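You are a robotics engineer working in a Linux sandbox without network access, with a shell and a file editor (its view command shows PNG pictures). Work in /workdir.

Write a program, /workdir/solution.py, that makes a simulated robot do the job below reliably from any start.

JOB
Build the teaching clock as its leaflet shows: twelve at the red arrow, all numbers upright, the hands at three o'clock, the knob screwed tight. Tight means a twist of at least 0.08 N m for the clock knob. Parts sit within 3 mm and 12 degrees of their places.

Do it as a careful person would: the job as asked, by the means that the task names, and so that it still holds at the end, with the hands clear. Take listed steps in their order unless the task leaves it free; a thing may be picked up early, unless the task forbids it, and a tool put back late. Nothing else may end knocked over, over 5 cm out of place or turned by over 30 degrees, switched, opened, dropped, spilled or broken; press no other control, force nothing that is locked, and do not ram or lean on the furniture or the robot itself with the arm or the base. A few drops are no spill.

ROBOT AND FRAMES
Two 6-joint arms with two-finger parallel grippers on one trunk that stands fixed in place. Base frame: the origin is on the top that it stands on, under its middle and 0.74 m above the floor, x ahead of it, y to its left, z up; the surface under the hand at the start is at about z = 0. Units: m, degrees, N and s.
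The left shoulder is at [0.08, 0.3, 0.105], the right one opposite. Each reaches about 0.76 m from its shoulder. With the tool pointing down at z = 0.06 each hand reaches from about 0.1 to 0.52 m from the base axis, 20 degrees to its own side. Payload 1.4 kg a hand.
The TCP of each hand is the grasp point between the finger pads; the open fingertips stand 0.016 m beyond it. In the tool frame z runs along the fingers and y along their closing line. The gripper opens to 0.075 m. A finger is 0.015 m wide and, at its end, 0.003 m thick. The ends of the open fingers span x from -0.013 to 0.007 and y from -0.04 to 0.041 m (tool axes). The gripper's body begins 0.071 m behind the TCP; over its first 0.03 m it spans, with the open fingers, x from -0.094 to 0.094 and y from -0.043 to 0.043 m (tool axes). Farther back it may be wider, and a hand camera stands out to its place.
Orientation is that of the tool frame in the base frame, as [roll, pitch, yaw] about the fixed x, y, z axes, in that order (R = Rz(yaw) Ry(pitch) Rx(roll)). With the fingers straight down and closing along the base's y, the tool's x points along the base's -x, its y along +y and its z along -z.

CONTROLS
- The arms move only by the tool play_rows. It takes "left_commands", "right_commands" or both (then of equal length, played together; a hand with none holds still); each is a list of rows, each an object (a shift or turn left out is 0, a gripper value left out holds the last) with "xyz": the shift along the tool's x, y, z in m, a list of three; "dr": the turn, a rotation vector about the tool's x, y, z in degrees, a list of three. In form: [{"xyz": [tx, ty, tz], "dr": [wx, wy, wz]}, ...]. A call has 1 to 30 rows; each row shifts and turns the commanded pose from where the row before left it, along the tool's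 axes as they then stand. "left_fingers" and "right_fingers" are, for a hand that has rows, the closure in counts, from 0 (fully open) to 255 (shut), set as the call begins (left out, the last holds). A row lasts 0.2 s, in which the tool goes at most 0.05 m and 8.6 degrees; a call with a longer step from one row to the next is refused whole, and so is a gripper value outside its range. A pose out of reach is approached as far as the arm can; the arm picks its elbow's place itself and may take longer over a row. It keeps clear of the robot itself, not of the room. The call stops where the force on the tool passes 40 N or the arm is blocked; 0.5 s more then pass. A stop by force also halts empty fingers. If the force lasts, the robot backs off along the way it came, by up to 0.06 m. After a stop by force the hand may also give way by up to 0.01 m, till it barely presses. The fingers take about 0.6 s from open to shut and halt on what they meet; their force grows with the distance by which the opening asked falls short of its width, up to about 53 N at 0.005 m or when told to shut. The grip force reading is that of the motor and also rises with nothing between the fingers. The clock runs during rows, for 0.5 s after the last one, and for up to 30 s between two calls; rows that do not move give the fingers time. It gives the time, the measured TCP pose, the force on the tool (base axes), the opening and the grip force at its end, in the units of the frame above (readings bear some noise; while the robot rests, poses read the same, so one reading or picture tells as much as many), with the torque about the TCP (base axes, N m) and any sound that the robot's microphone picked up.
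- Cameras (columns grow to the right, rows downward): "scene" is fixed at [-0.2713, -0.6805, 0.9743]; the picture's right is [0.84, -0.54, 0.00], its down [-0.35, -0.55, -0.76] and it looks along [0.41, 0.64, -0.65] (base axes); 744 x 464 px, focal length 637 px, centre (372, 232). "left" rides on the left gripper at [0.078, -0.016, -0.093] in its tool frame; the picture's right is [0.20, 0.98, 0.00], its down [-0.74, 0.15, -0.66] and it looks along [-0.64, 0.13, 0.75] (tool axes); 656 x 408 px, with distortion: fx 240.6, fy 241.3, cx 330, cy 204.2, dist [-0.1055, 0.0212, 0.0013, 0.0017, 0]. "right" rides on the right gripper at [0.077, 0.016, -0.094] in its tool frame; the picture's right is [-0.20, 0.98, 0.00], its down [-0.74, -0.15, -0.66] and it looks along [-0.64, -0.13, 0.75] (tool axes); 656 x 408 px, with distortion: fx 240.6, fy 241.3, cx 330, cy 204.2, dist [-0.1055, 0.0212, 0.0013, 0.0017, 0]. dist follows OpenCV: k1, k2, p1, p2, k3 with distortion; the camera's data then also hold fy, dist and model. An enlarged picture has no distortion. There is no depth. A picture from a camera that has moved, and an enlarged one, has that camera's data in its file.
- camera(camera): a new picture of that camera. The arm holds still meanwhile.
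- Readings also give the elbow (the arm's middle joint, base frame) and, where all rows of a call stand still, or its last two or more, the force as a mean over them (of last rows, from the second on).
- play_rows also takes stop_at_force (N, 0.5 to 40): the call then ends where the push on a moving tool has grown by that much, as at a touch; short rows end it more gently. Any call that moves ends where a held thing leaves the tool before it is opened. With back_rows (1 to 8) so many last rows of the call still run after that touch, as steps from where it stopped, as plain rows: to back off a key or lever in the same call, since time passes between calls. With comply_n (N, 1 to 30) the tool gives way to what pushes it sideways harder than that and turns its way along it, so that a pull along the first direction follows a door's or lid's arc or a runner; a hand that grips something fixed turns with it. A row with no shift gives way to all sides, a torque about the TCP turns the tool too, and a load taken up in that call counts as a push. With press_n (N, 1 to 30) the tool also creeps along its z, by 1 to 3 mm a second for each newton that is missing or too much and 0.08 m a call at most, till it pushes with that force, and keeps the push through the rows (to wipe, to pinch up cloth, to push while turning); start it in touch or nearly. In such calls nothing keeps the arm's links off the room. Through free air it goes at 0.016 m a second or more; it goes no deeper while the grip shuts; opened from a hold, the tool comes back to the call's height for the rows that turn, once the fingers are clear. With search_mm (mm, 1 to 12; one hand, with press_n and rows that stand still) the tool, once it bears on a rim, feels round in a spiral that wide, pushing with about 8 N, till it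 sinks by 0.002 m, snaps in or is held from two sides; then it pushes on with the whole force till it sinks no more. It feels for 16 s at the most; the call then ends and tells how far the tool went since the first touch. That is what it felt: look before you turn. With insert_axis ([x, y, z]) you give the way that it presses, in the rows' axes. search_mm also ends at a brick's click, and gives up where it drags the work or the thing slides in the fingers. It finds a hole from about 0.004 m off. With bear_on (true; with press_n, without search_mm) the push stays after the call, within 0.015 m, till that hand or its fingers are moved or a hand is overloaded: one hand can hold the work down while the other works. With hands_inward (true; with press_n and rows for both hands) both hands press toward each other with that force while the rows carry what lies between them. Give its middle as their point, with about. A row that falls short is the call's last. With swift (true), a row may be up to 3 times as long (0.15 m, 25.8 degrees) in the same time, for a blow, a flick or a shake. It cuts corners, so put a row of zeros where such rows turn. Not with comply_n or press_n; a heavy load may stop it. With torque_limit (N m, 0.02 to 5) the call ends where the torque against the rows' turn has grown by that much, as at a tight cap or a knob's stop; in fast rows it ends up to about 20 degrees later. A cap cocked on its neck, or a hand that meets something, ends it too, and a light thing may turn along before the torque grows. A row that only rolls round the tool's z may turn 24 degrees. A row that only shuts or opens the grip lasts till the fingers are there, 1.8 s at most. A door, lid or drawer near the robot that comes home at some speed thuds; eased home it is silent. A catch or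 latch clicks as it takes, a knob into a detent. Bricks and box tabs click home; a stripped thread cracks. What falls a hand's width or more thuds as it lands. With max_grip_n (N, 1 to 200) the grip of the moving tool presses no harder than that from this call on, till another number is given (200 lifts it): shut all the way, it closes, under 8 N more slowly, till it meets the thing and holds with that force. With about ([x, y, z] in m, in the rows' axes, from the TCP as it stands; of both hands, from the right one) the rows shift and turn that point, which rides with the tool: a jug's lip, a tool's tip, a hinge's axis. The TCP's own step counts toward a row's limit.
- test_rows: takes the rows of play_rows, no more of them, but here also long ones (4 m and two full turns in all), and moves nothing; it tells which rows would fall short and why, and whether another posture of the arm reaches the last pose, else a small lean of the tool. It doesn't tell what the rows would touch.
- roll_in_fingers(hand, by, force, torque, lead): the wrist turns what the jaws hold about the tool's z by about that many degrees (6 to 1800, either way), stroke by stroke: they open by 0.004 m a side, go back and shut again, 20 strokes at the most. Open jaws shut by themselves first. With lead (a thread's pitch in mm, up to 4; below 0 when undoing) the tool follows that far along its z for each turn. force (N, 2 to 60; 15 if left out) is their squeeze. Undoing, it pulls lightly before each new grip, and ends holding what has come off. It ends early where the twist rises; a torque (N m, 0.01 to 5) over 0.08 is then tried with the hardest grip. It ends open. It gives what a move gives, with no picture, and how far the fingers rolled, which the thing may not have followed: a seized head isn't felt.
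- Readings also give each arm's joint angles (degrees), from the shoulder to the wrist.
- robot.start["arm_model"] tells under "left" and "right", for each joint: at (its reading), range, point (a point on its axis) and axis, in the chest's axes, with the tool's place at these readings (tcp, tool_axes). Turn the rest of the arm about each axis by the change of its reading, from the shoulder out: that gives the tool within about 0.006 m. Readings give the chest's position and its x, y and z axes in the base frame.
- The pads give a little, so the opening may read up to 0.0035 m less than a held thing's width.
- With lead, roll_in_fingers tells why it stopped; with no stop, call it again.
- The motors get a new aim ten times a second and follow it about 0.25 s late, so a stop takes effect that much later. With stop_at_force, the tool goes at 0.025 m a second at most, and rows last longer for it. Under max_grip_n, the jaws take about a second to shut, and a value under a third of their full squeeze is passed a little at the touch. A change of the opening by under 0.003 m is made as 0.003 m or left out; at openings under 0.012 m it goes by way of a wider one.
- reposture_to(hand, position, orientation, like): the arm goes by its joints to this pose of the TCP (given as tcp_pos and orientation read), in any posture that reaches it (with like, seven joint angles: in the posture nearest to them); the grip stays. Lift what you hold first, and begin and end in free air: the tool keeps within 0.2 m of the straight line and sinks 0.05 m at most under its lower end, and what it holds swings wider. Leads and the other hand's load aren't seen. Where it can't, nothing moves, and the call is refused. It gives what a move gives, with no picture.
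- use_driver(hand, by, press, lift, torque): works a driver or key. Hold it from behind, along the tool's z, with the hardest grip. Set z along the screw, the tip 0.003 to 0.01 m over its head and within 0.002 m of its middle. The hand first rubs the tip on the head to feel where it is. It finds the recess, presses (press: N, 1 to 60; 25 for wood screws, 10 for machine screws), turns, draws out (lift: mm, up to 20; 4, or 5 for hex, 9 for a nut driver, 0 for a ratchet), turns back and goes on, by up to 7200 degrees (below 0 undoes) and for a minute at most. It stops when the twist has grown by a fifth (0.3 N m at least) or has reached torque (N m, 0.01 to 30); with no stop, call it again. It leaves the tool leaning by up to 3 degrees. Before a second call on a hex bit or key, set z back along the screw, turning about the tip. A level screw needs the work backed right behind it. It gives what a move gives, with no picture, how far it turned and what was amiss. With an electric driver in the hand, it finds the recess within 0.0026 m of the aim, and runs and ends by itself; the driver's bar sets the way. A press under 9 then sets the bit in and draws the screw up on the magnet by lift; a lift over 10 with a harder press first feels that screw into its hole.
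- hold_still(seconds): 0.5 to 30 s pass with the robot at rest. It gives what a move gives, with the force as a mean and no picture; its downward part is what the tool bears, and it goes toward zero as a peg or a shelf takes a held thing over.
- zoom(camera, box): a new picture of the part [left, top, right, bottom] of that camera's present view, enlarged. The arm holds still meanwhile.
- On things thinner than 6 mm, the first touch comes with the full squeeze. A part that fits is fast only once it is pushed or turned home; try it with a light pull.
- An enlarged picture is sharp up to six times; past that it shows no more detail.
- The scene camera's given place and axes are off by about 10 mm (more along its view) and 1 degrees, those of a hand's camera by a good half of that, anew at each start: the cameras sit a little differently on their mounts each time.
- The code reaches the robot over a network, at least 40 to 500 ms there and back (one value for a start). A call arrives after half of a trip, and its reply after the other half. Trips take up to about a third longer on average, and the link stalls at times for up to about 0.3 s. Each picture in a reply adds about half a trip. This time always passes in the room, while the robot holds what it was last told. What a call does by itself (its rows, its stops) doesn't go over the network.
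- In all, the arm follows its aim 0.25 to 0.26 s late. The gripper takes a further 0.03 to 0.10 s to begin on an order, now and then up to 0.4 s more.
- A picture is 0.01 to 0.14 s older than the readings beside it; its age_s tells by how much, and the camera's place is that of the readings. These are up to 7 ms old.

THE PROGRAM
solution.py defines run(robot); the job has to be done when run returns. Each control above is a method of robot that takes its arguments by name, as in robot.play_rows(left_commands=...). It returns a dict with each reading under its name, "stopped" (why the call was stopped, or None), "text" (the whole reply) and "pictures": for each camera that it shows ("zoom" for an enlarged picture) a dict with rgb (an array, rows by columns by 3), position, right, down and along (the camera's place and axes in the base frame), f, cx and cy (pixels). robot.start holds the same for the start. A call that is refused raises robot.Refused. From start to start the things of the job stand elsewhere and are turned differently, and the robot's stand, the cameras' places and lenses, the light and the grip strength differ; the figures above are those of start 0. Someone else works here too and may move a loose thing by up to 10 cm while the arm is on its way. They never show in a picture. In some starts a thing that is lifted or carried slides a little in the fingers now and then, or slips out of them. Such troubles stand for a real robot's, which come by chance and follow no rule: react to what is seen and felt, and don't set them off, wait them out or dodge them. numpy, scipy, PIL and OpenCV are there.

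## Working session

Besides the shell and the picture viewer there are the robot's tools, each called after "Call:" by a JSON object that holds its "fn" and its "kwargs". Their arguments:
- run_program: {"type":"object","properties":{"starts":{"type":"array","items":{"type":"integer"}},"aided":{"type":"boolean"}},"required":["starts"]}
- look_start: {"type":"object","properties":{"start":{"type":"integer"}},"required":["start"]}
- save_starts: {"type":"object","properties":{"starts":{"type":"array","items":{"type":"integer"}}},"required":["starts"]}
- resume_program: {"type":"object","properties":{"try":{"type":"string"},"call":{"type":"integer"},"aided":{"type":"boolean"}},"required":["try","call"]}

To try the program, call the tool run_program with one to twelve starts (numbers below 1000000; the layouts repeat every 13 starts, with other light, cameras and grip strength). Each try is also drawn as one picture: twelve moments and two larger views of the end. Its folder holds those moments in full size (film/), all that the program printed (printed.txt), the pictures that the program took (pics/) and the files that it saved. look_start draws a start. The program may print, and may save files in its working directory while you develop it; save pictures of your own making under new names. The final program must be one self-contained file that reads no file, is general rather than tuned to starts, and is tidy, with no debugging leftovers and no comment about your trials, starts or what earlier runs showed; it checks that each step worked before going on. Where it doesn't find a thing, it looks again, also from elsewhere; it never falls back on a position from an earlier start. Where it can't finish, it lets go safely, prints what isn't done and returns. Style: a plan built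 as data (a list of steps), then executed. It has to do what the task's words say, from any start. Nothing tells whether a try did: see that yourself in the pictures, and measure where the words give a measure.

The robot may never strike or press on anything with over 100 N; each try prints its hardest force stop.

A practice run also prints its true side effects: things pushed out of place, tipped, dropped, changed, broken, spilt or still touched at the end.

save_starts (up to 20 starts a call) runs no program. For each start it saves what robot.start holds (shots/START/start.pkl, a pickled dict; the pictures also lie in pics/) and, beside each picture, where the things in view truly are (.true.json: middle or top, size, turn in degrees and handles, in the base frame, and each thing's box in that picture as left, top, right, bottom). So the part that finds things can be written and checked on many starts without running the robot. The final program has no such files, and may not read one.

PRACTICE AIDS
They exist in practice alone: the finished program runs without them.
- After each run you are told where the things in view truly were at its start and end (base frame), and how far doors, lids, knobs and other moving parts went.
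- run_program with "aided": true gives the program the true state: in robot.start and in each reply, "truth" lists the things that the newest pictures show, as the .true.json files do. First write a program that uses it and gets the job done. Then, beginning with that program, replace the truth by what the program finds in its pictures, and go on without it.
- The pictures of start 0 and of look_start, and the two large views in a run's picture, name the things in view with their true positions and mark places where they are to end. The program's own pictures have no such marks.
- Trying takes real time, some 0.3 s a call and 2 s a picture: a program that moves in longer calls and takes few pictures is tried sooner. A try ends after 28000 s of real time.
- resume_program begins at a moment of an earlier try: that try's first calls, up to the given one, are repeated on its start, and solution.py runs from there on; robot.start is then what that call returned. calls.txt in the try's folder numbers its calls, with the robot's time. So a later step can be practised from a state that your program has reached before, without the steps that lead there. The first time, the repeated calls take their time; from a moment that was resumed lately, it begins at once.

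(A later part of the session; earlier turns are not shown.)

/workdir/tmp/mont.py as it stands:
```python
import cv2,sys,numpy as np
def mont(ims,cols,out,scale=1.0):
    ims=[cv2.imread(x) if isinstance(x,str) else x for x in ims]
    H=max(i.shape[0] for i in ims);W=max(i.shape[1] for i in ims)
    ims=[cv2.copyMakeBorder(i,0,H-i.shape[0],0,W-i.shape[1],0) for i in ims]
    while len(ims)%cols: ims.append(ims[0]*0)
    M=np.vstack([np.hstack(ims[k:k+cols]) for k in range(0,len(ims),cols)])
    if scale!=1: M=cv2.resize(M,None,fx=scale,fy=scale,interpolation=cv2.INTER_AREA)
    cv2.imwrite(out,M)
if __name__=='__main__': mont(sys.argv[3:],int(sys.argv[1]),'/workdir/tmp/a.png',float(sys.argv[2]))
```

```bash
mkdir -p /workdir/src /workdir/dev; cd /workdir; cat > dev/kin0.py <<'E'
import numpy as np
from scipy.spatial.transform import Rotation as Ro
def Rx(a): c,s=np.cos(a),np.sin(a); return np.array([[1,0,0],[0,c,-s],[0,s,c]])
def Ry(a): c,s=np.cos(a),np.sin(a); return np.array([[c,0,s],[0,1,0],[-s,0,c]])
def Rz(a): c,s=np.cos(a),np.sin(a); return np.array([[c,-s,0],[s,c,0],[0,0,1]])
G=dict(bx=0.06,by=0.3,bz=0.105,sh=0.02,l1=0.264,l2=0.245,o2=0.06,l3=0.074,l4=0.1663,ox=0.044)
def fk(h,q,G=G):
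    s=1 if h=='left' else -1
    q=np.radians(q)
    R=Rz(-s*q[0]); p=np.array([G['bx'],s*G['by'],G['bz']])+R@[G['sh'],0,0]
    R=R@Ry(q[1]); p=p+R@[0,0,G['l1']]
    R=R@Ry(q[2]); p=p+R@[-G['o2'],0,G['l2']]
    R=R@Ry(q[3]); p=p+R@[0,0,G['l3']]
    R=R@Rx(-s*(q[4]-np.pi/2))@Rz(-s*q[5]); p=p+R@[G['ox'],0,G['l4']]
    T=np.eye(4);T[:3,:3]=R;T[:3,3]=p; return T
def pose(r,h):
    T=np.eye(4); T[:3,:3]=Ro.from_euler('xyz',r[h+'_orientation'],degrees=True).as_matrix(); T[:3,3]=r[h+'_tcp_pos']; return T
if __name__=='__main__':
    import pickle,glob
    from scipy.optimize import least_squares
    D=[]
    for t,T,r in pickle.load(open('runs/004_start0/log.pkl','rb')):
        if 'left_tcp_pos' in r: D.append(('left',np.delete(r['left_joint angles'],2),pose(r,'left')))
    D=D[:6]+D[-12:]
    for f in glob.glob('shots/*/start.pkl'):
        r=pickle.load(open(f,'rb'))
        for h in ('left','right'): D.append((h,np.delete(r['arm_model'][h]['at'],2),pose(r,h)))
    for h,q,T in D[:18]+D[-8:]:
        F=fk(h,q); print(h,q,np.round((F[:3,3]-T[:3,3])*1000,1),np.round(Ro.from_matrix(F[:3,:3]@T[:3,:3].T).as_rotvec(degrees=True),2))
    for f in ['shots/0/start.pkl','shots/2/start.pkl','shots/7/start.pkl']:
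        r=pickle.load(open(f,'rb'))
        for h in ('left','right'):
            p=r['pictures'][h]; T=pose(r,h)
            print(h,np.round(T[:3,:3].T@(p['position']-T[:3,3]),4),np.round(T[:3,:3].T@np.array([p['right'],p['down'],p['along']]).T,3).T.tolist())
E
python3 dev/kin0.py; tail -3 runs/006_start0/calls.txt; grep -n "fell\|short" runs/006_start0/calls.txt | head
```

```text
left [ 0.3 24.7 75.4 79.5 89.8  0.4] [ 0.1 -0.1  0.2] [-0.  -0.1 -0. ]
left [ 0.3 24.7 75.4 79.5 89.8  0.4] [ 0.1 -0.1  0.2] [-0.  -0.1 -0. ]
left [22.3 22.2 83.8 74.1 89.6 22.2] [-0.1 -0.2 -0.1] [-0.03  0.04 -0.  ]
left [22.3 22.2 83.8 74.  89.6 22.1] [ 0.1 -0.3 -0.2] [-0.07 -0.05 -0.  ]
left [22.3 22.2 83.8 74.  89.6 22.1] [ 0.1 -0.3 -0.2] [-0.07 -0.05 -0.  ]
left [22.4 22.5 83.3 74.2 89.6 22.2] [-0.1 -0.3  0.1] [-0.07  0.05 -0.  ]
left [22.  22.3 83.7 74.2 89.7 22.1] [ 0.1  0.1 -0.4] [-0. -0.  0.]
left [26.  25.  79.7 75.3 89.6 25.9] [-0.3 -0.1 -0.2] [-0.06  0.07 -0.  ]
left [26.  25.  79.7 75.3 89.6 25.8] [-0.4  0.1 -0.2] [ 0.04  0.07 -0.  ]
left [27.7 22.  90.5 67.7 89.6 27.6] [ 0.  -0.   0.2] [-0.06 -0.04  0.  ]
left [27.7 22.  90.5 67.7 89.6 27.6] [ 0.2 -0.1  0.3] [-0.06 -0.14  0.  ]
left [ 21.1   0.3 110.2  69.4  89.9 100.9] [ 0.  -0.4  0.1] [-0.01  0.02 -0.1 ]
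left [ 21.1   0.3 110.2  69.4  89.9 100.9] [ 0.1 -0.4  0.2] [-0.01  0.02 -0.  ]
left [30.2 14.  94.6 71.1 89.9 30.3] [-0.  -0.3 -0.2] [-0.04 -0.11  0.  ]
left [ 45.7  18.3  89.2  72.6  89.8 -43.9] [ 0.1 -0.2  0.1] [-0.07  0.01  0.  ]
left [ 45.7  18.3  89.2  72.7  89.8 -43.9] [-0.1  0.1  0.1] [0.   0.08 0.  ]
left [ 51.4  -3.9 114.   69.9  89.9 -88.5] [0.  0.1 0.2] [0.  0.  0.1]
left [ 51.4  -3.9 114.1  69.9  89.9 -88.5] [-0.3  0.2 -0.2] [ 0. -0.  0.]
left [ 0.24 24.76 74.83 80.17 89.87  0.39] [-0.2  0.1 -0.2] [-0.03 -0.04  0.05]
right [11.47  3.81 99.4  76.95 89.77 11.25] [-0. -0. -0.] [-0.01  0.    0.02]
left [ 0.26 24.91 72.25 82.78 89.8   0.4 ] [-0.1 -0.2 -0.2] [-0.    0.04  0.04]
right [ 0.2  24.84 72.82 82.46 89.85  0.35] [ 0. -0. -0.] [ 0.05  0.02 -0.05]
left [ 0.27 24.94 72.58 82.59 89.82  0.38] [-0. -0. -0.] [0.02 0.01 0.01]
right [ 0.21 24.88 72.82 82.27 89.92  0.35] [-0.1 -0.1  0. ] [-0.02 -0.03 -0.04]
left [ 0.23 24.88 72.76 82.3  89.89  0.4 ] [ 0.   0.1 -0.1] [-0.01  0.04 -0.03]
right [ 0.2  24.95 72.69 82.43 89.82  0.31] [-0.1 -0.1 -0.2] [-0.02 -0.03 -0.01]
left [ 0.0773 -0.0161 -0.0928] [[0.204, 0.979, -0.0], [-0.738, 0.153, -0.657], [-0.644, 0.134, 0.754]]
right [ 0.0782  0.0154 -0.0938] [[-0.202, 0.979, -0.0], [-0.739, -0.152, -0.656], [-0.643, -0.132, 0.754]]
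left [ 0.0772 -0.0156 -0.0927] [[0.203, 0.979, -0.001], [-0.739, 0.153, -0.656], [-0.642, 0.133, 0.755]]
right [ 0.0768  0.0153 -0.0938] [[-0.203, 0.979, -0.001], [-0.739, -0.154, -0.656], [-0.643, -0.133, 0.755]]
left [ 0.0774 -0.0161 -0.0926] [[0.203, 0.979, 0.002], [-0.738, 0.155, -0.656], [-0.643, 0.132, 0.754]]
right [ 0.0785  0.0168 -0.0941] [[-0.203, 0.979, 0.001], [-0.739, -0.152, -0.656], [-0.642, -0.134, 0.755]]
36 45.3 s zoom
37 47.9 s play_rows
38 49.8 s play_rows
```

```bash
cd /workdir; cat >> dev/kin0.py <<'E'
E
cat > tmp/kinlib.py <<'E'
import pickle, numpy as np, os, time
from scipy.spatial.transform import Rotation as Ro
def Rx(a): c,s=np.cos(a),np.sin(a); return np.array([[1,0,0],[0,c,-s],[0,s,c]])
def Ry(a): c,s=np.cos(a),np.sin(a); return np.array([[c,0,s],[0,1,0],[-s,0,c]])
def Rz(a): c,s=np.cos(a),np.sin(a); return np.array([[c,-s,0],[s,c,0],[0,0,1]])
LIM=np.array([[-148,173],[-88,118],[2,175],[-88,88],[2,178],[-118,118]])
def fk(h,q):
    s=1 if h=='left' else -1
    q=np.radians(q)
    R=Rz(-s*q[0]); p=np.array([0.06,s*0.3,0.105])+R@[0.02,0,0]
    R=R@Ry(q[1]); p=p+R@[0,0,0.264]
    R=R@Ry(q[2]); p=p+R@[-0.06,0,0.245]
    R=R@Ry(q[3]); p=p+R@[0,0,0.074]
    R=R@Rx(-s*(q[4]-np.pi/2))@Rz(-s*q[5]); p=p+R@[0.044,0,0.1663]
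    T=np.eye(4);T[:3,:3]=R;T[:3,3]=p; return T
def ik(h,T):
    s=1 if h=='left' else -1
    R=T[:3,:3]; P=T[:3,3]-R@[0.044,0,0.1663]-[0.06,s*0.3,0.105]
    az=np.arctan2(P[1],P[0]); L=Rz(-az)@R
    pitch=np.arctan2(L[0,2],L[2,2])%(2*np.pi); b=-np.arcsin(L[1,2])
    M=(Ry(pitch)@Rx(b)).T@L; roll=np.arctan2(M[1,0],M[0,0])
    r=np.hypot(P[0],P[1])-0.02-0.074*np.sin(pitch); z=P[2]-0.074*np.cos(pitch)
    l2=np.hypot(0.06,0.245); c=(r*r+z*z-0.264**2-l2**2)/(2*0.264*l2)
    if abs(c)>1: return None
    e=np.arccos(c); q2=np.arctan2(r,z)-np.arctan2(l2*np.sin(e),0.264+l2*c); q3=e+np.arctan2(0.06,0.245)
    return np.degrees([-s*az,q2,q3,pitch-q2-q3,np.pi/2-s*b,-s*roll])
def ok(q,m=2): return q is not None and (q>LIM[:,0]+m).all() and (q<LIM[:,1]-m).all()
def pose(r,h):
    T=np.eye(4); T[:3,:3]=Ro.from_euler('xyz',r[h+'_orientation'],degrees=True).as_matrix(); T[:3,3]=r[h+'_tcp_pos']; return T
def down(x,y,z,yaw,tilt=0,roll=0):
    T=np.eye(4); T[:3,:3]=Ro.from_euler('xyz',[180,0,180+yaw],degrees=True).as_matrix()@Ro.from_euler('yx',[tilt,roll],degrees=True).as_matrix(); T[:3,3]=[x,y,z]; return T
def rows(A,B,step=0.03,ang=8):
    D=np.linalg.inv(A)@B
    rv=Ro.from_matrix(D[:3,:3]).as_rotvec()
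    n=max(1,int(np.ceil(max(np.linalg.norm(D[:3,3])/step,np.degrees(np.linalg.norm(rv))/ang))))
    out=[]
    for i in range(n):
        Ri=Ro.from_rotvec(rv*i/n).as_matrix()
        out.append({'xyz':(Ri.T@D[:3,3]/n).tolist(),'dr':np.degrees(rv/n).tolist()})
    return out
E
python3 - <<'E'
exec(open('/workdir/tmp/kinlib.py').read())
T=fk('left',[50.8,25.9,87.1,58.8,99.9,-39.5]); print(T[:3,3], Ro.from_matrix(T[:3,:3]@down(0,0,0,-90)[:3,:3].T).as_rotvec(degrees=True))
print(ik('left',T)); T=fk('right',[50.8,25.9,87.1,58.8,99.9,-39.5]);print(ik('right',T))
r=pickle.load(open('/workdir/shots/0/start.pkl','rb')); print(r['arm_model']['right']['axis'][5],r['arm_model']['left']['axis'][5])
for yaw in (0,60,110):
  for z in (0.02,0.06,0.1,0.14):
    rs=[d for d in np.arange(0.0,0.7,0.005) if ok(ik('left',down(0.06+d,0.3,z,yaw)))]
    print(yaw,z,min(rs),max(rs))
E
cat tmp/kinlib.py > solution.py; cat >> solution.py <<'E'
LOG=[]
def run(robot):
    C={h:pose(robot.start,h) for h in ('left','right')}
    last={}
    LOG.append(('start',None,None,robot.start,None))
    def go(h,T,tag='',**k):
        if not ok(ik(h,T)): print('skip',T[:3,3],ik(h,T)); return None
        qa,qb=ik(h,C[h]),ik(h,T); n=max(1,int(np.abs(qa-qb).max()/6),int(np.linalg.norm(T[:3,3]-C[h][:3,3])/0.03))
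        way=[C[h]]
        zz=max(C[h][2,3],T[2,3],0.085)
        for i in range(1,n):
            W=fk(h,qa+(qb-qa)*i/n); W[:3,3]=C[h][:3,3]+(T[:3,3]-C[h][:3,3])*i/n; W[2,3]=max(W[2,3],0.085)
            if ok(ik(h,W),0.5): way.append(W)
        way.append(T)
        rr=sum([rows(a,b) for a,b in zip(way,way[1:])],[])
        for i in range(0,len(rr),30): r=robot.play_rows(**{h+'_commands':rr[i:i+30]},**k)
        C[h]=T.copy(); last[h]=r
        P=pose(r,h); e=P[:3,3]-T[:3,3]; w=Ro.from_matrix(P[:3,:3]@T[:3,:3].T).as_rotvec(degrees=True)
        print(h,tag, r['clock'], np.round(T[:3,3]*1000,1), 'err',np.round(e*1000,1),np.round(w,1), r[h+'_joint angles'], r[h+'_ft_force'], r['stopped'])
        if np.linalg.norm(e)>0.005: C[h]=P; print(r['text'])
        return r
    def shot(h,tag,box=None):
        r=robot.zoom(camera=h,box=box) if box else robot.camera(camera=h)
        LOG.append((tag,h,C[h],last.get(h),r)); return r
    def zoom_at(h,p,half,tag):
        T=pose(last[h],h); s=1 if h=='left' else -1
        cp=T[:3,:3]@np.array([0.078,-0.016*s,-0.093])+T[:3,3]
        A=T[:3,:3]@np.array([[0.2*s,0.98,0],[-0.74,0.15*s,-0.66],[-0.64,0.13*s,0.75]]).T
        q=A.T@(np.array(p)-cp); x=q[:2]/q[2]; x=x*(1-0.1055*(x@x)+0.0212*(x@x)**2)
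        u,v=np.clip(330+240.6*x[0],half*1.6,656-half*1.6),np.clip(204+241*x[1],half,408-half)
        return shot(h,tag,[int(max(0,u-half*1.6)),int(max(0,v-half)),int(min(656,u+half*1.6)),int(min(408,v+half))])
    bx,by=0.305,0.127
    h='left'
    for (dx,dy,z,yaw,tilt,roll) in [(0.08,0.02,0.14,0,0,0),(0.05,0.02,0.12,0,-15,0),(0.03,0.0,0.10,0,-25,0),(0.09,0,0.06,0,0,0),(0.0,0.09,0.06,45,0,0),(0.0,0.09,0.12,80,0,0),(-0.06,0.06,0.06,60,0,0),(-0.09,0,0.06,0,0,0),(-0.06,-0.06,0.06,-40,0,0),(0,-0.09,0.06,-90,0,0),(0,-0.09,0.12,-100,0,10),(-0.06,-0.06,0.10,-140,0,0),(0.06,-0.06,0.06,-50,0,0),(0.09,0,0.06,60,0,0),(0.09,0,0.06,-90,0,0),(0.09,0,0.06,0,0,0)]:
        if go(h,down(bx+dx,by+dy,z,yaw,tilt,roll)): shot(h,'board',[96,10,560,300])
    for yaw in (0,60,-70):
        if go(h,down(bx,by,0.075,yaw)): zoom_at(h,[bx,by,0.035],40,'post')
    go(h,down(bx,by+0.1,0.1,0))
    for name,p in [('nine',(0.347,0.33)),('four',(0.387,0.418)),('knob',(0.303,0.56)),('twelve',(0.239,0.614)),('eleven',(0.206,0.52)),('hour',(0.195,0.443)),('two',(0.133,0.547))]:
        az=np.degrees(np.arctan2(p[1]-0.3,p[0]-0.06))
        for yaw,d in ((az,0.05),(az+70,0.0),(az-70,0.02)):
            if go(h,down(p[0]+d*np.cos(np.radians(yaw)),p[1]+d*np.sin(np.radians(yaw)),0.06,yaw)): zoom_at(h,[p[0],p[1],0.015],60,name)
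    go(h,down(0.3,0.5,0.12,40))
    h='right'
    go(h,down(0.40,-0.2,0.12,0))
    for name,p in [('one',(0.469,-0.209)),('minute',(0.332,-0.235)),('six',(0.284,-0.121)),('three',(0.309,-0.056)),('ten',(0.154,-0.137)),('five',(0.155,-0.052))]:
        az=np.degrees(np.arctan2(p[1]+0.3,p[0]-0.06))
        for yaw,d in ((az,0.02),(az+60,0.0),(az-60,0.02)):
            if go(h,down(p[0]+d*np.cos(np.radians(yaw)),p[1]+d*np.sin(np.radians(yaw)),0.08,yaw)): zoom_at(h,[p[0],p[1],0.015],60,name)
    for (dx,dy,z,yaw,tilt,roll) in [(0.0,-0.09,0.10,60,0,0),(-0.06,-0.06,0.06,0,0,0),(-0.06,-0.06,0.06,60,0,0),(-0.06,-0.06,0.06,120,0,0),(-0.05,0.0,0.08,60,-15,0),(0,-0.09,0.06,130,0,0)]:
        if go(h,down(bx+dx,by+dy,z,yaw,tilt,roll)): shot(h,'board',[96,10,560,300])
    go(h,down(0.38,-0.2,0.12,30))
    r=robot.zoom(camera='scene',box=[335,222,470,312]); LOG.append(('sboard','scene',None,None,r))
    r=robot.zoom(camera='scene',box=[370,235,430,275]); LOG.append(('spost','scene',None,None,r))
    for c in (0,128,200,255):
        go(h,C[h],right_fingers=c); r=go(h,C[h]); print(c,r['right_grip_width'],r['right_grasp_force']); shot(h,'fingers'); shot(h,'fingersz',[210,100,450,250])
    pickle.dump(LOG,open('log.pkl','wb'))
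E
```

```text
[0.34616714 0.03798501 0.06651239] [ -0.05873487 -12.8287118    0.40968234]
[ 50.8  25.9  87.1  58.8  99.9 -39.5]
[ 50.8  25.9  87.1  58.8  99.9 -39.5]
[-0.9999, -0.0041, 0.0094] [1.0, -0.0048, 0.0057]
0 0.02 0.0 0.46
0 0.06 0.01 0.44
0 0.1 0.045 0.405
0 0.14 0.1 0.34500000000000003
60 0.02 0.0 0.48
60 0.06 0.02 0.46
60 0.1 0.06 0.425
60 0.14 0.12 0.365
110 0.02 0.0 0.52
110 0.06 0.05 0.495
110 0.1 0.095 0.46
110 0.14 0.155 0.405
```

Call:
{"fn": "run_program", "kwargs": {"starts": [0], "aided": true}}

```text
start 0: the program ran to its end; ended at 229 s after 142 calls; force stops 0; side effects: none; picture: runs/007_start0/film.png
truly, at the start (base frame, m): clock board middle [0.305, 0.127, 0.025], turned -93.0 degrees; number one block middle [0.469, -0.209, 0.013], turned 0.0 degrees; number two block middle [0.133, 0.547, 0.013], turned -51.0 degrees; number three block middle [0.309, -0.056, 0.013], turned 125.0 degrees; number four block middle [0.387, 0.418, 0.013], turned -154.0 degrees; number five block middle [0.155, -0.052, 0.013], turned 23.0 degrees; number six block middle [0.284, -0.121, 0.013], turned -107.0 degrees; number seven block middle [0.14, 0.257, 0.013], turned -173.0 degrees; number eight block middle [0.061, 0.101, 0.013], turned -133.0 degrees; number nine block middle [0.347, 0.33, 0.013], turned 145.0 degrees; number ten block middle [0.154, -0.137, 0.013], turned 4.0 degrees; number twelve block middle [0.239, 0.614, 0.013], turned 82.0 degrees; minute hand middle [0.332, -0.255, 0.005], turned -132.0 degrees; clock knob middle [0.303, 0.56, 0.008], turned 8.0 degrees; long wall middle [0.257, -0.36, 0.041], turned -90.0 degrees; long divider middle [0.215, -0.36, 0.041], turned -90.0 degrees
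truly, at the end (base frame, m): clock board middle [0.249, 0.15, 0.025], turned -93.0 degrees; number one block middle [0.469, -0.209, 0.013], turned 0.0 degrees; number two block middle [0.133, 0.547, 0.013], turned -51.0 degrees; number three block middle [0.309, -0.056, 0.013], turned 125.0 degrees; number four block middle [0.387, 0.418, 0.013], turned -154.0 degrees; number five block middle [0.155, -0.052, 0.013], turned 23.0 degrees; number six block middle [0.284, -0.121, 0.013], turned -107.0 degrees; number seven block middle [0.14, 0.257, 0.013], turned -173.0 degrees; number eight block middle [0.061, 0.101, 0.013], turned -133.0 degrees; number nine block middle [0.347, 0.33, 0.013], turned 145.0 degrees; number ten block middle [0.154, -0.137, 0.013], turned 4.0 degrees; number eleven block middle [0.206, 0.52, 0.013], turned 84.0 degrees; hour hand middle [0.195, 0.443, 0.005], turned -63.0 degrees; minute hand middle [0.332, -0.255, 0.005], turned -132.0 degrees; clock knob middle [0.303, 0.56, 0.008], turned 8.0 degrees; long wall middle [0.257, -0.36, 0.041], turned -90.0 degrees
] [0.  0.  0.2] [46.1, -9.1, 0.0, 123.1, 66.0, 90.0, 45.9] [1.3, 2.4, 1.5] None
right  193.0 [162.2 -33.3  80. ] err [-0.7 -0.1  1.9] [ 0.1  0.2 -0.4] [69.0, 13.2, 0.0, 99.6, 67.2, 89.8, 0.4] [-2.6, -5.7, -1.9] None
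right  195.7 [155. -52.  80.] err [-0.4 -1.   1.5] [-0.2  0.2 -0.4] [76.5, 4.9, 0.0, 109.5, 65.9, 89.8, -52.1] [1.4, 4.5, 0.9] None
right  199.8 [174.8 -48.9  80. ] err [1.  0.5 0.7] [-0.1  0.3 -0. ] [58.3, 8.0, 0.0, 106.2, 66.1, 89.9, 49.3] [0.8, 2.1, 1.4] None
skip [0.305 0.037 0.1  ] [54.55672092 47.524685   43.16932152 89.30599348 90.         -5.44327908]
right  202.2 [245.  67.  60.] err [-0.6 -0.2  3.8] [-0.1  0.2  0.1] [58.1, 37.5, 0.0, 68.7, 74.0, 89.9, 57.9] [-4.4, -7.2, -0.7] None
right  204.9 [245.  67.  60.] err [-1.2  0.   0.3] [ 0.1  0.1 -0.4] [63.0, 43.6, 0.0, 59.2, 77.2, 89.9, 3.4] [1.9, 1.7, 2.0] None
right  207.6 [245.  67.  60.] err [0.4 1.8 2. ] [-0.1  0.2 -0.2] [68.1, 39.3, 0.0, 66.1, 74.8, 89.9, -51.7] [1.5, 2.6, 2.1] None
right  210.6 [255. 127.  80.] err [-1.2  0.7  2. ] [-0.1  0.2  0.3] [65.6, 43.0, 0.0, 54.5, 67.7, 91.2, 5.0] [-4.5, -8.0, -2.5] None
right  214.0 [305.  37.  60.] err [0.5 2.3 2. ] [-0.1  0.  -0.4] [59.8, 37.5, 0.0, 69.2, 73.5, 90.1, -69.8] [2.8, 6.1, 0.7] None
right  218.5 [ 380. -200.  120.] err [-0.1  0.9  0.2] [-0.1  0.2 -0.1] [19.0, 24.0, 0.0, 76.5, 79.7, 90.1, -10.9] [-3.3, -0.9, -2.1] None
right  219.9 [ 380. -200.  120.] err [0.  0.9 0.3] [-0.1  0.   0. ] [19.0, 24.0, 0.0, 76.5, 79.6, 90.1, -11.0] [-1.6, -1.3, -0.5] None
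right  220.8 [ 380. -200.  120.] err [0.  0.9 0.3] [-0.1  0.   0. ] [19.0, 24.0, 0.0, 76.5, 79.6, 90.1, -11.0] [-2.4, -1.4, -0.7] None
0 0.075 0.0
right  222.4 [ 380. -200.  120.] err [0.  0.9 0.3] [-0.1  0.   0. ] [19.0, 24.0, 0.0, 76.5, 79.6, 90.1, -11.0] [0.0, -0.2, 0.1] None
right  223.3 [ 380. -200.  120.] err [0.  0.9 0.3] [-0.1  0.   0. ] [19.0, 24.0, 0.0, 76.5, 79.6, 90.1, -11.0] [-1.2, 0.1, -0.8] None
128 0.037 0.0
right  224.9 [ 380. -200.  120.] err [0.  1.  0.3] [-0.1  0.   0. ] [19.0, 24.0, 0.0, 76.5, 79.6, 90.1, -11.0] [0.1, -0.5, 0.5] None
right  225.8 [ 380. -200.  120.] err [0.  1.  0.3] [-0.1  0.   0. ] [19.0, 24.0, 0.0, 76.5, 79.6, 90.1, -11.0] [0.5, 1.1, 0.4] None
200 0.016 0.2
right  227.4 [ 380. -200.  120.] err [-0.1  1.   0.2] [-0.1  0.   0. ] [19.0, 24.0, 0.0, 76.5, 79.6, 90.1, -11.0] [0.4, -0.1, 0.1] None
right  228.2 [ 380. -200.  120.] err [-0.1  1.   0.2] [-0.1  0.   0. ] [19.0, 24.0, 0.0, 76.5, 79.6, 90.1, -11.0] [-0.4, -0.7, -0.5] None
255 0.0 41.0
```

```bash
cd /workdir; d=$(ls -d runs/*/ | tail -1); echo $d; grep -c . $d/printed.txt;  cut -c1-90 $d/printed.txt | head -70
```

```text
runs/007_start0/
130
skip [0.385 0.147 0.14 ] [22.5205656  29.88125285 63.28038069 86.83836645 90.         22.5
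left  2.6 [355. 147. 120.] err [-1.3  0.8 -0.2] [-0.1  0.3  0.1] [27.3, 9.1, 0.0, 95.1, 62
left  4.0 [335. 127. 100.] err [-1.2 -1.1 -0.6] [-0.1  0.1 -0.2] [35.5, 0.6, 0.0, 110.2, 4
left  5.9 [395. 127.  60.] err [ 0.2 -1.8  0.8] [ 0.2 -0.3  0.2] [24.9, 33.5, 0.0, 75.6, 7
left  8.4 [305. 217.  60.] err [2.6 0.1 0.3] [ 0.1 -0.  -0.2] [10.6, 4.5, 0.0, 114.7, 60.8
left  10.4 [305. 217. 120.] err [ 0.3 -0.8  1.3] [ 0.1  0.2 -0.3] [9.2, -3.3, 0.0, 108.6, 
left  12.3 [245. 187.  60.] err [-0.2 -0.7 -2. ] [-0.  -0.   0.3] [20.0, -9.4, 0.0, 128.6,
left  15.7 [215. 127.  60.] err [-1.2 -0.8  0.8] [ 0.1 -0.2  0.4] [41.4, 0.0, 0.0, 119.5, 
left  18.0 [245.  67.  60.] err [-0.2 -0.1  1. ] [ 0.1 -0.1  0.4] [50.1, 16.5, 0.0, 100.4,
left  20.6 [305.  37.  60.] err [-1.8  0.2  0.2] [ 0.1 -0.2  0.2] [51.6, 27.6, 0.0, 85.0, 
skip [0.305 0.037 0.12 ] [ 49.51237052  34.4853529   61.41632944  91.84494168  83.65685523
 -50.91753064]
left  23.9 [245.  67. 100.] err [ 1.6 -2.2 -0.4] [0.  0.  0.3] [59.9, 7.5, 0.0, 102.4, 70.
left  29.3 [365.  67.  60.] err [-0.3 -1.5  1.2] [-0.  -0.1 -0.4] [38.9, 36.0, 0.0, 71.7, 
left  33.3 [395. 127.  60.] err [-0.6 -0.4  0.3] [ 0.2 -0.  -0.3] [20.8, 25.4, 0.0, 88.1, 
left  38.6 [395. 127.  60.] err [-1.2 -0.6 -0.2] [ 0.2 -0.1  0.2] [33.2, 29.2, 0.0, 82.6, 
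left  42.1 [395. 127.  60.] err [ 0.2 -1.4  0.8] [ 0.3  0.2 -0.5] [24.8, 34.0, 0.0, 75.1, 
left  44.0 [305. 127.  75.] err [-0.7  0.3  0.8] [ 0.3  0.2 -0.4] [31.0, 15.2, 0.0, 98.5, 
left  46.9 [305. 127.  75.] err [-0.5 -0.4  0.7] [ 0.2  0.1 -0.4] [27.0, 7.1, 0.0, 108.3, 
left  51.9 [305. 127.  75.] err [-0.4 -0.7 -0.1] [0.3 0.1 0.1] [39.7, 15.4, 0.0, 98.6, 66.
left  55.6 [305. 227. 100.] err [ 0.3 -1.1  1.4] [-0.  -0.1 -0.3] [14.4, 5.9, 0.0, 103.7, 
left  57.9 [396.7 335.2  60. ] err [-1.5 -0.9  0.1] [ 0.  -0.1  0.1] [-5.9, 25.1, 0.0, 88.
left  60.8 [347. 330.  60.] err [-0.5  0.1  0.9] [-0.   0.2 -0.4] [-13.8, 9.4, 0.0, 109.1,
left  65.8 [355.8 312.   60. ] err [1.  0.9 1.4] [-0.   0.1  0.3] [4.8, 11.6, 0.0, 106.4, 
left  70.3 [434. 435.  60.] err [-0.2 -0.2  2.8] [ 0.1 -0.2 -0.2] [-19.8, 39.6, 0.0, 65.4,
left  73.2 [387. 418.  60.] err [ 1.3 -0.7 -0.6] [-0.1 -0.1 -0.3] [-26.2, 21.9, 0.0, 93.3,
left  78.2 [399.8 402.6  60. ] err [ 0.2 -1.2 -0.5] [0.2 0.2 0.1] [-10.3, 23.9, 0.0, 90.5,
left  83.1 [337.1 596.5  60. ] err [-1.2 -1.9  3. ] [ 0.1  0.1 -0.5] [-46.8, 41.6, 0.0, 62
left  86.1 [303. 560.  60.] err [-0.9 -1.6  0.3] [-0.1  0.3 -0.4] [-53.2, 23.4, 0.0, 91.0,
left  91.0 [321.4 552.2  60. ] err [-0.7 -1.6  0.8] [ 0.   0.1 -0. ] [-37.7, 25.3, 0.0, 88
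left  95.9 [263.8 657.4  60. ] err [  8.6 -36.7  33.4] [-3.5  2.3 -8.2] [-56.0, 41.5, 0.0,
clock: 95.9
left_tcp_pos: [0.2724, 0.6207, 0.0934]
left_orientation: [-179.9, -4.2, -127.9]
left_ft_force: [-1.7, -11.6, 1.5]
left_wrist_torque: [0.0, -0.15, 0.11]
left_grip_width: 0.075
left_grasp_force: 0.0
left_joint angles: [-56.0, 41.5, 0.0, 56.1, 86.6, 90.2, -3.9]
left_elbow: [0.169, 0.4611, 0.303]
right_tcp_pos: [0.3971, -0.2978, 0.1298]
right_orientation: [179.9, -0.6, 179.8]
right_ft_force: [1.1, 0.5, -0.9]
right_wrist_torque: [-0.01, -0.01, 0.0]
right_grip_width: 0.075
right_grasp_force: 0.1
right_joint angles: [0.3, 25.2, 0.0, 72.6, 82.7, 89.9, 0.4]
right_elbow: [0.193, -0.2989, 0.3441]
left joints allow a turn about the tool's z of: [110.0, -120.0]
the left forearm leant on something, up to 48 N
chest position: [0.0001, -0.0001, 0.105]
chest axes: [[1.0, -0.0001, 0.0], [0.0001, 1.0, 0.0], [0.0, 0.0, 1.0]]
hardest press of base, trunk or arm so far: 46 N
stops so far: 1
stopped in row 20 (left hand): the arm was blocked (forearm on something outside); the com
left  97.3 [239. 614.  60.] err [33.6  0.9 33.6] [ -4.8  -0.2 -75. ] [-55.9, 40.6, 0.0, 57
clock: 97.3
left_tcp_pos: [0.2726, 0.6149, 0.0936]
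left_orientation: [180.0, -4.5, -124.7]
left_ft_force: [-2.7, -8.5, -3.1]
left_wrist_torque: [-0.01, -0.01, -0.01]
left_grip_width: 0.075
left_grasp_force: 0.0
left_joint angles: [-55.9, 40.6, 0.0, 57.7, 86.2, 90.0, -0.6]
left_elbow: [0.1671, 0.459, 0.306]
right_tcp_pos: [0.3971, -0.2975, 0.1298]
right_orientation: [179.9, -0.6, 179.9]
right_ft_force: [0.2, -0.3, 0.1]
right_wrist_torque: [0.01, 0.03, -0.01]
right_grip_width: 0.075
```

```bash
cd /workdir; d=runs/007_start0; grep -n "stopped in\|leant\|^left \|^right " $d/printed.txt | sed -n 28,48p | cut -c1-260; python3 - <<'E'
import pickle
L=pickle.load(open('/workdir/runs/007_start0/log.pkl','rb'))
prev=None
for i,(tag,h,C,last,r) in enumerate(L):
    b=[t['centre'] for t in r.get('truth',[]) if t['name']=='clock board']
    print(i,tag,h,b and b[0][:2], end=' | ')
E
python3 tmp/mont.py 3 0.66 $d/film/04* $d/film/05* $d/film/11* $(ls $d/pics/*zoom.png | sed -n '15,17p')
```

```text
31:left  95.9 [263.8 657.4  60. ] err [  8.6 -36.7  33.4] [-3.5  2.3 -8.2] [-56.0, 41.5, 0.0, 56.1, 86.6, 90.2, -3.9] [-1.7, -11.6, 1.5] stopped in row 20 (left hand): the arm was blocked (forearm on something outside); the commanded pose is now the measured o
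49:left joints allow a turn about the tool's z of: [110.0, -120.0]
50:the left forearm leant on something, up to 48 N
55:stopped in row 20 (left hand): the arm was blocked (forearm on something outside); the commanded pose is now the measured one
56:left  97.3 [239. 614.  60.] err [33.6  0.9 33.6] [ -4.8  -0.2 -75. ] [-55.9, 40.6, 0.0, 57.7, 86.2, 90.0, -0.6] [-2.7, -8.5, -3.1] stopped in row 3 (left hand): the arm was blocked; the commanded pose is now the measured one
74:left joints allow a turn about the tool's z of: [120.0, -120.0]
75:the left forearm leant on something, up to 35 N
80:stopped in row 3 (left hand): the arm was blocked; the commanded pose is now the measured one
81:left  100.3 [258.7 610.6  60. ] err [ 0.5  4.4 -0.2] [ 0.3 -0.4  0.7] [-51.8, 27.2, 0.0, 85.6, 66.7, 89.9, -60.8] [3.2, 5.1, 0.9] None
82:left  103.2 [233.6 561.7  60. ] err [ 1.2  2.5 -2. ] [ 0.4 -0.4  0.3] [-56.6, 20.5, 0.0, 95.6, 63.4, 89.9, 0.1] [3.1, 4.3, 1.2] None
83:left  106.2 [206. 520.  60.] err [1.5 3.4 0.3] [ 0.2 -0.2  0.1] [-64.9, 4.7, 0.0, 114.6, 60.5, 89.9, 61.6] [1.4, 1.1, 1.2] None
84:left  110.9 [225.4 515.3  60. ] err [-0.3  2.8 -2.1] [ 0.3 -0.5  0.7] [-45.1, 6.4, 0.0, 113.3, 59.8, 89.9, -58.0] [-1.3, -2.3, 0.7] None
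85:left  113.6 [229.3 479.4  60. ] err [0.7 1.3 1.2] [ 0.3 -0.6  0.1] [-46.9, 5.7, 0.0, 113.2, 60.5, 89.8, -0.2] [0.2, 0.1, 2.0] None
86:left  116.5 [195. 443.  60.] err [ 1.7  3.4 -2.4] [ 0.4 -0.5  0.2] [-57.9, -10.1, 0.0, 129.2, 60.3, 89.8, 58.9] [2.1, 1.8, 1.7] None
87:left  121.0 [213.4 435.1  60. ] err [ 2.5  1.  -1. ] [ 0.2 -0.4  0.6] [-31.2, -7.6, 0.0, 126.9, 60.4, 89.9, -54.0] [0.0, 0.8, 1.2] None
88:left  125.6 [147.2 594.9  60. ] err [-1.6  0.6 -1.1] [ 0.4 -0.3  0.2] [-73.9, 18.4, 0.0, 98.1, 62.9, 89.8, -0.2] [-0.1, 0.7, 0.3] None
89:left  128.5 [133. 547.  60.] err [ 1.1  2.6 -2.9] [ 0.  -0.3  0.1] [-82.2, 3.5, 0.0, 116.7, 59.7, 89.7, 61.4] [-0.7, 3.1, 0.7] None
90:left  133.3 [153.  548.2  60. ] err [ 0.6  1.1 -1.1] [ 0.4 -0.3  0.5] [-61.5, 4.9, 0.0, 114.7, 59.9, 89.9, -57.4] [-2.7, -2.9, -1.3] None
91:left  136.3 [300. 500. 120.] err [0.9 2.4 0.8] [ 0.2 -0.5 -0. ] [-40.1, 18.6, 0.0, 83.7, 77.2, 89.8, -0.1] [-3.8, -2.5, -2.5] None
92:right  138.2 [ 400. -200.  120.] err [ 0.  -0.4  1. ] [0.1 0.2 0.1] [14.5, 28.6, 0.0, 69.6, 81.9, 89.8, 14.4] [-5.1, -1.5, -2.0] None
95:right  141.2 [ 469. -209.   80.] err [0.2 1.5 1.4] [ 0.   0.1 -0. ] [17.6, 40.6, 0.0, 59.4, 80.0, 89.9, -54.9] [0.1, -0.7, 0.7] NoneTraceback (most recent call last):
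  File "<stdin>", line 5, in <module>
AttributeError: 'NoneType' object has no attribute 'get'
```

View /workdir/tmp/a.png

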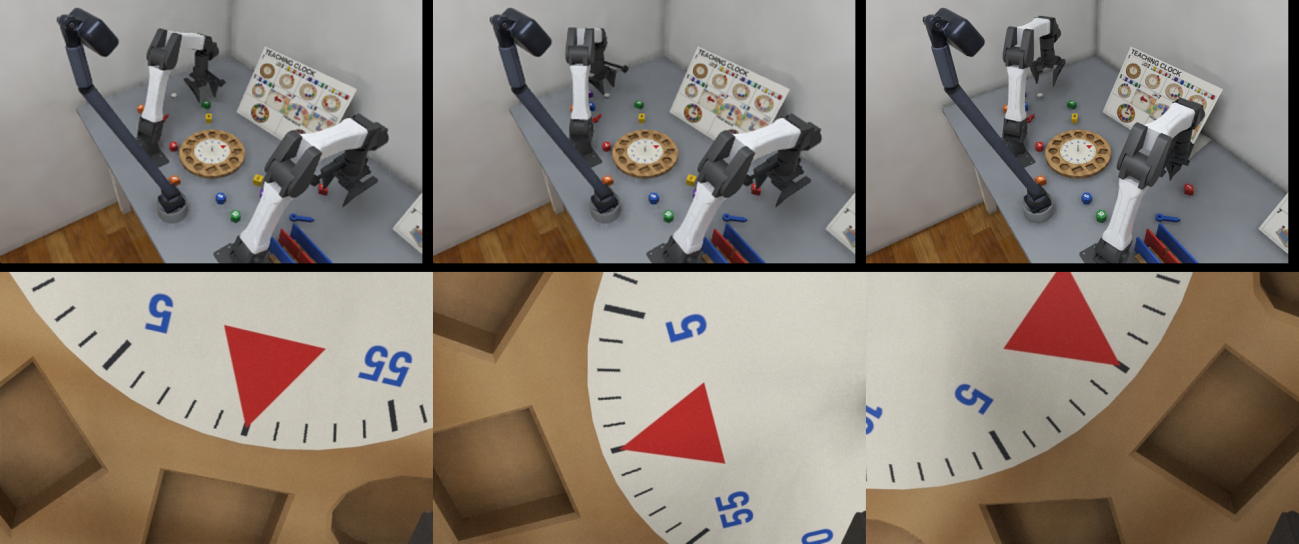

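```bash
cd /workdir; python3 - <<'E'
import pickle
L=pickle.load(open('/workdir/runs/007_start0/log.pkl','rb'))
for i,(tag,h,C,last,r) in enumerate(L[1:22]):
    b=[t['centre'] for t in r.get('truth',[]) if t['name']=='clock board']
    print(i+1,tag,h,b and b[0][:2], end=' | ')
E
cat > tmp/ortho.py <<'E'
import cv2,pickle,numpy as np,sys
sys.path.insert(0,'tmp'); from mont import mont
def ortho(p,x0=-0.35,x1=1.15,y0=-0.75,y1=1.15,res=0.004,z=0):
    xs=np.arange(x1,x0,-res); ys=np.arange(y1,y0,-res)
    X,Y=np.meshgrid(xs,ys,indexing='ij'); P=np.stack([X,Y,X*0+z],-1)-p['position']
    d=P@p['along']; u=p['cx']+p['f']*(P@p['right'])/d; v=p['cy']+p['f']*(P@p['down'])/d
    im=cv2.remap(p['rgb'][...,::-1].copy(),u.astype('f4'),v.astype('f4'),cv2.INTER_LINEAR)
    for x in np.arange(-0.2,1.1,0.2):
        for y in np.arange(-0.6,1.1,0.2): cv2.circle(im,(int((y1-y)/res),int((x1-x)/res)),2 if abs(x)+abs(y)>0.01 else 5,(0,255,255),-1)
    return im
ims=[]
for s in [13,1,15,3,4,5,6,7,8,22,10,11]:
    im=ortho(pickle.load(open(f'shots/{s}/start.pkl','rb'))['pictures']['scene']); cv2.putText(im,str(s),(5,20),0,0.7,(0,0,255),2); ims.append(im)
mont(ims,4,'tmp/a.png')
E
python3 tmp/ortho.py
```

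```text
1 board left [0.249, 0.15] | 2 board left [0.249, 0.15] | 3 board left [0.249, 0.15] | 4 board left [0.249, 0.15] | 5 board left [0.249, 0.15] | 6 board left [0.249, 0.15] | 7 board left [0.249, 0.15] | 8 board left [0.249, 0.15] | 9 board left [0.249, 0.15] | 10 board left [0.249, 0.15] | 11 board left [0.249, 0.15] | 12 board left [0.249, 0.15] | 13 board left [0.249, 0.15] | 14 board left [0.249, 0.15] | 15 post left [0.249, 0.15] | 16 post left [0.249, 0.15] | 17 post left [0.249, 0.15] | 18 nine left [0.249, 0.15] | 19 nine left [0.249, 0.15] | 20 nine left [0.249, 0.15] | 21 four left [0.249, 0.15] | 
```

View /workdir/tmp/a.png

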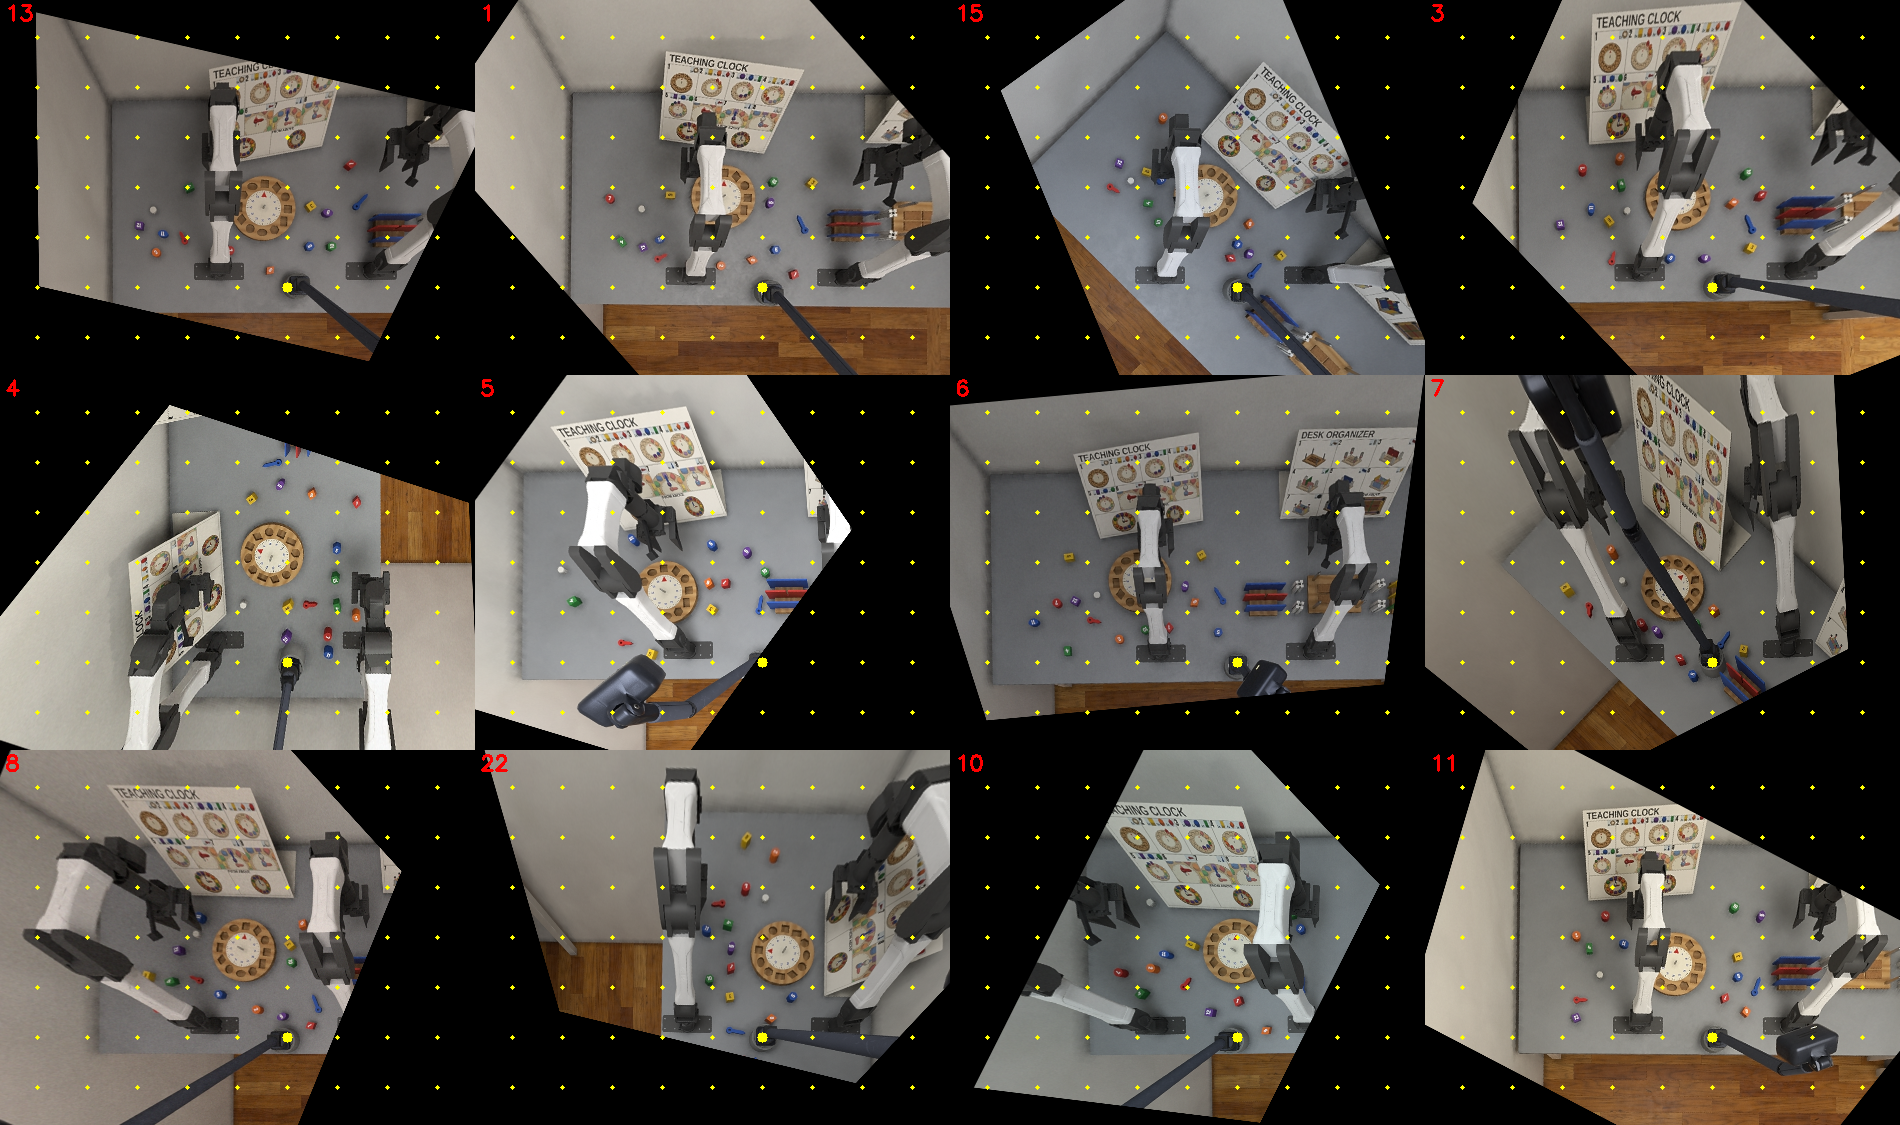

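```bash
cd /workdir; python3 - <<'E'
import pickle,sys
sys.path.insert(0,'tmp'); from mont import mont
L=pickle.load(open('/workdir/runs/007_start0/log.pkl','rb'))
print([(i,l[0]) for i,l in enumerate(L)])
def im(i): return list(L[i][4]['pictures'].values())[0]['rgb'][...,::-1].copy()
idx=[i for i,l in enumerate(L) if l[0] in('knob','hour','minute')]
idx+= [i for i,l in enumerate(L) if l[0] in('spost',)]+[i for i,l in enumerate(L) if l[0] in('fingers',)][-2:]
mont([im(i) for i in idx],3,'tmp/a.png',0.8)
idx=[[i for i,l in enumerate(L) if l[0]==n][k] for n,k in [('nine',0),('nine',1),('four',0),('eleven',0),('two',1),('one',0),('six',0),('three',0),('ten',0),('five',0),('twelve',2),('sboard',0)]]
mont([im(i) for i in idx],3,'tmp/b.png',0.7)
E
```

```text
[(0, 'start'), (1, 'board'), (2, 'board'), (3, 'board'), (4, 'board'), (5, 'board'), (6, 'board'), (7, 'board'), (8, 'board'), (9, 'board'), (10, 'board'), (11, 'board'), (12, 'board'), (13, 'board'), (14, 'board'), (15, 'post'), (16, 'post'), (17, 'post'), (18, 'nine'), (19, 'nine'), (20, 'nine'), (21, 'four'), (22, 'four'), (23, 'four'), (24, 'knob'), (25, 'knob'), (26, 'knob'), (27, 'twelve'), (28, 'twelve'), (29, 'twelve'), (30, 'eleven'), (31, 'eleven'), (32, 'eleven'), (33, 'hour'), (34, 'hour'), (35, 'hour'), (36, 'two'), (37, 'two'), (38, 'two'), (39, 'one'), (40, 'one'), (41, 'minute'), (42, 'minute'), (43, 'minute'), (44, 'six'), (45, 'six'), (46, 'six'), (47, 'three'), (48, 'three'), (49, 'three'), (50, 'ten'), (51, 'ten'), (52, 'ten'), (53, 'five'), (54, 'five'), (55, 'five'), (56, 'board'), (57, 'board'), (58, 'board'), (59, 'board'), (60, 'board'), (61, 'sboard'), (62, 'spost'), (63, 'fingers'), (64, 'fingersz'), (65, 'fingers'), (66, 'fingersz'), (67, 'fingers'), (68, 'fingersz'), (69, 'fingers'), (70, 'fingersz')]
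```

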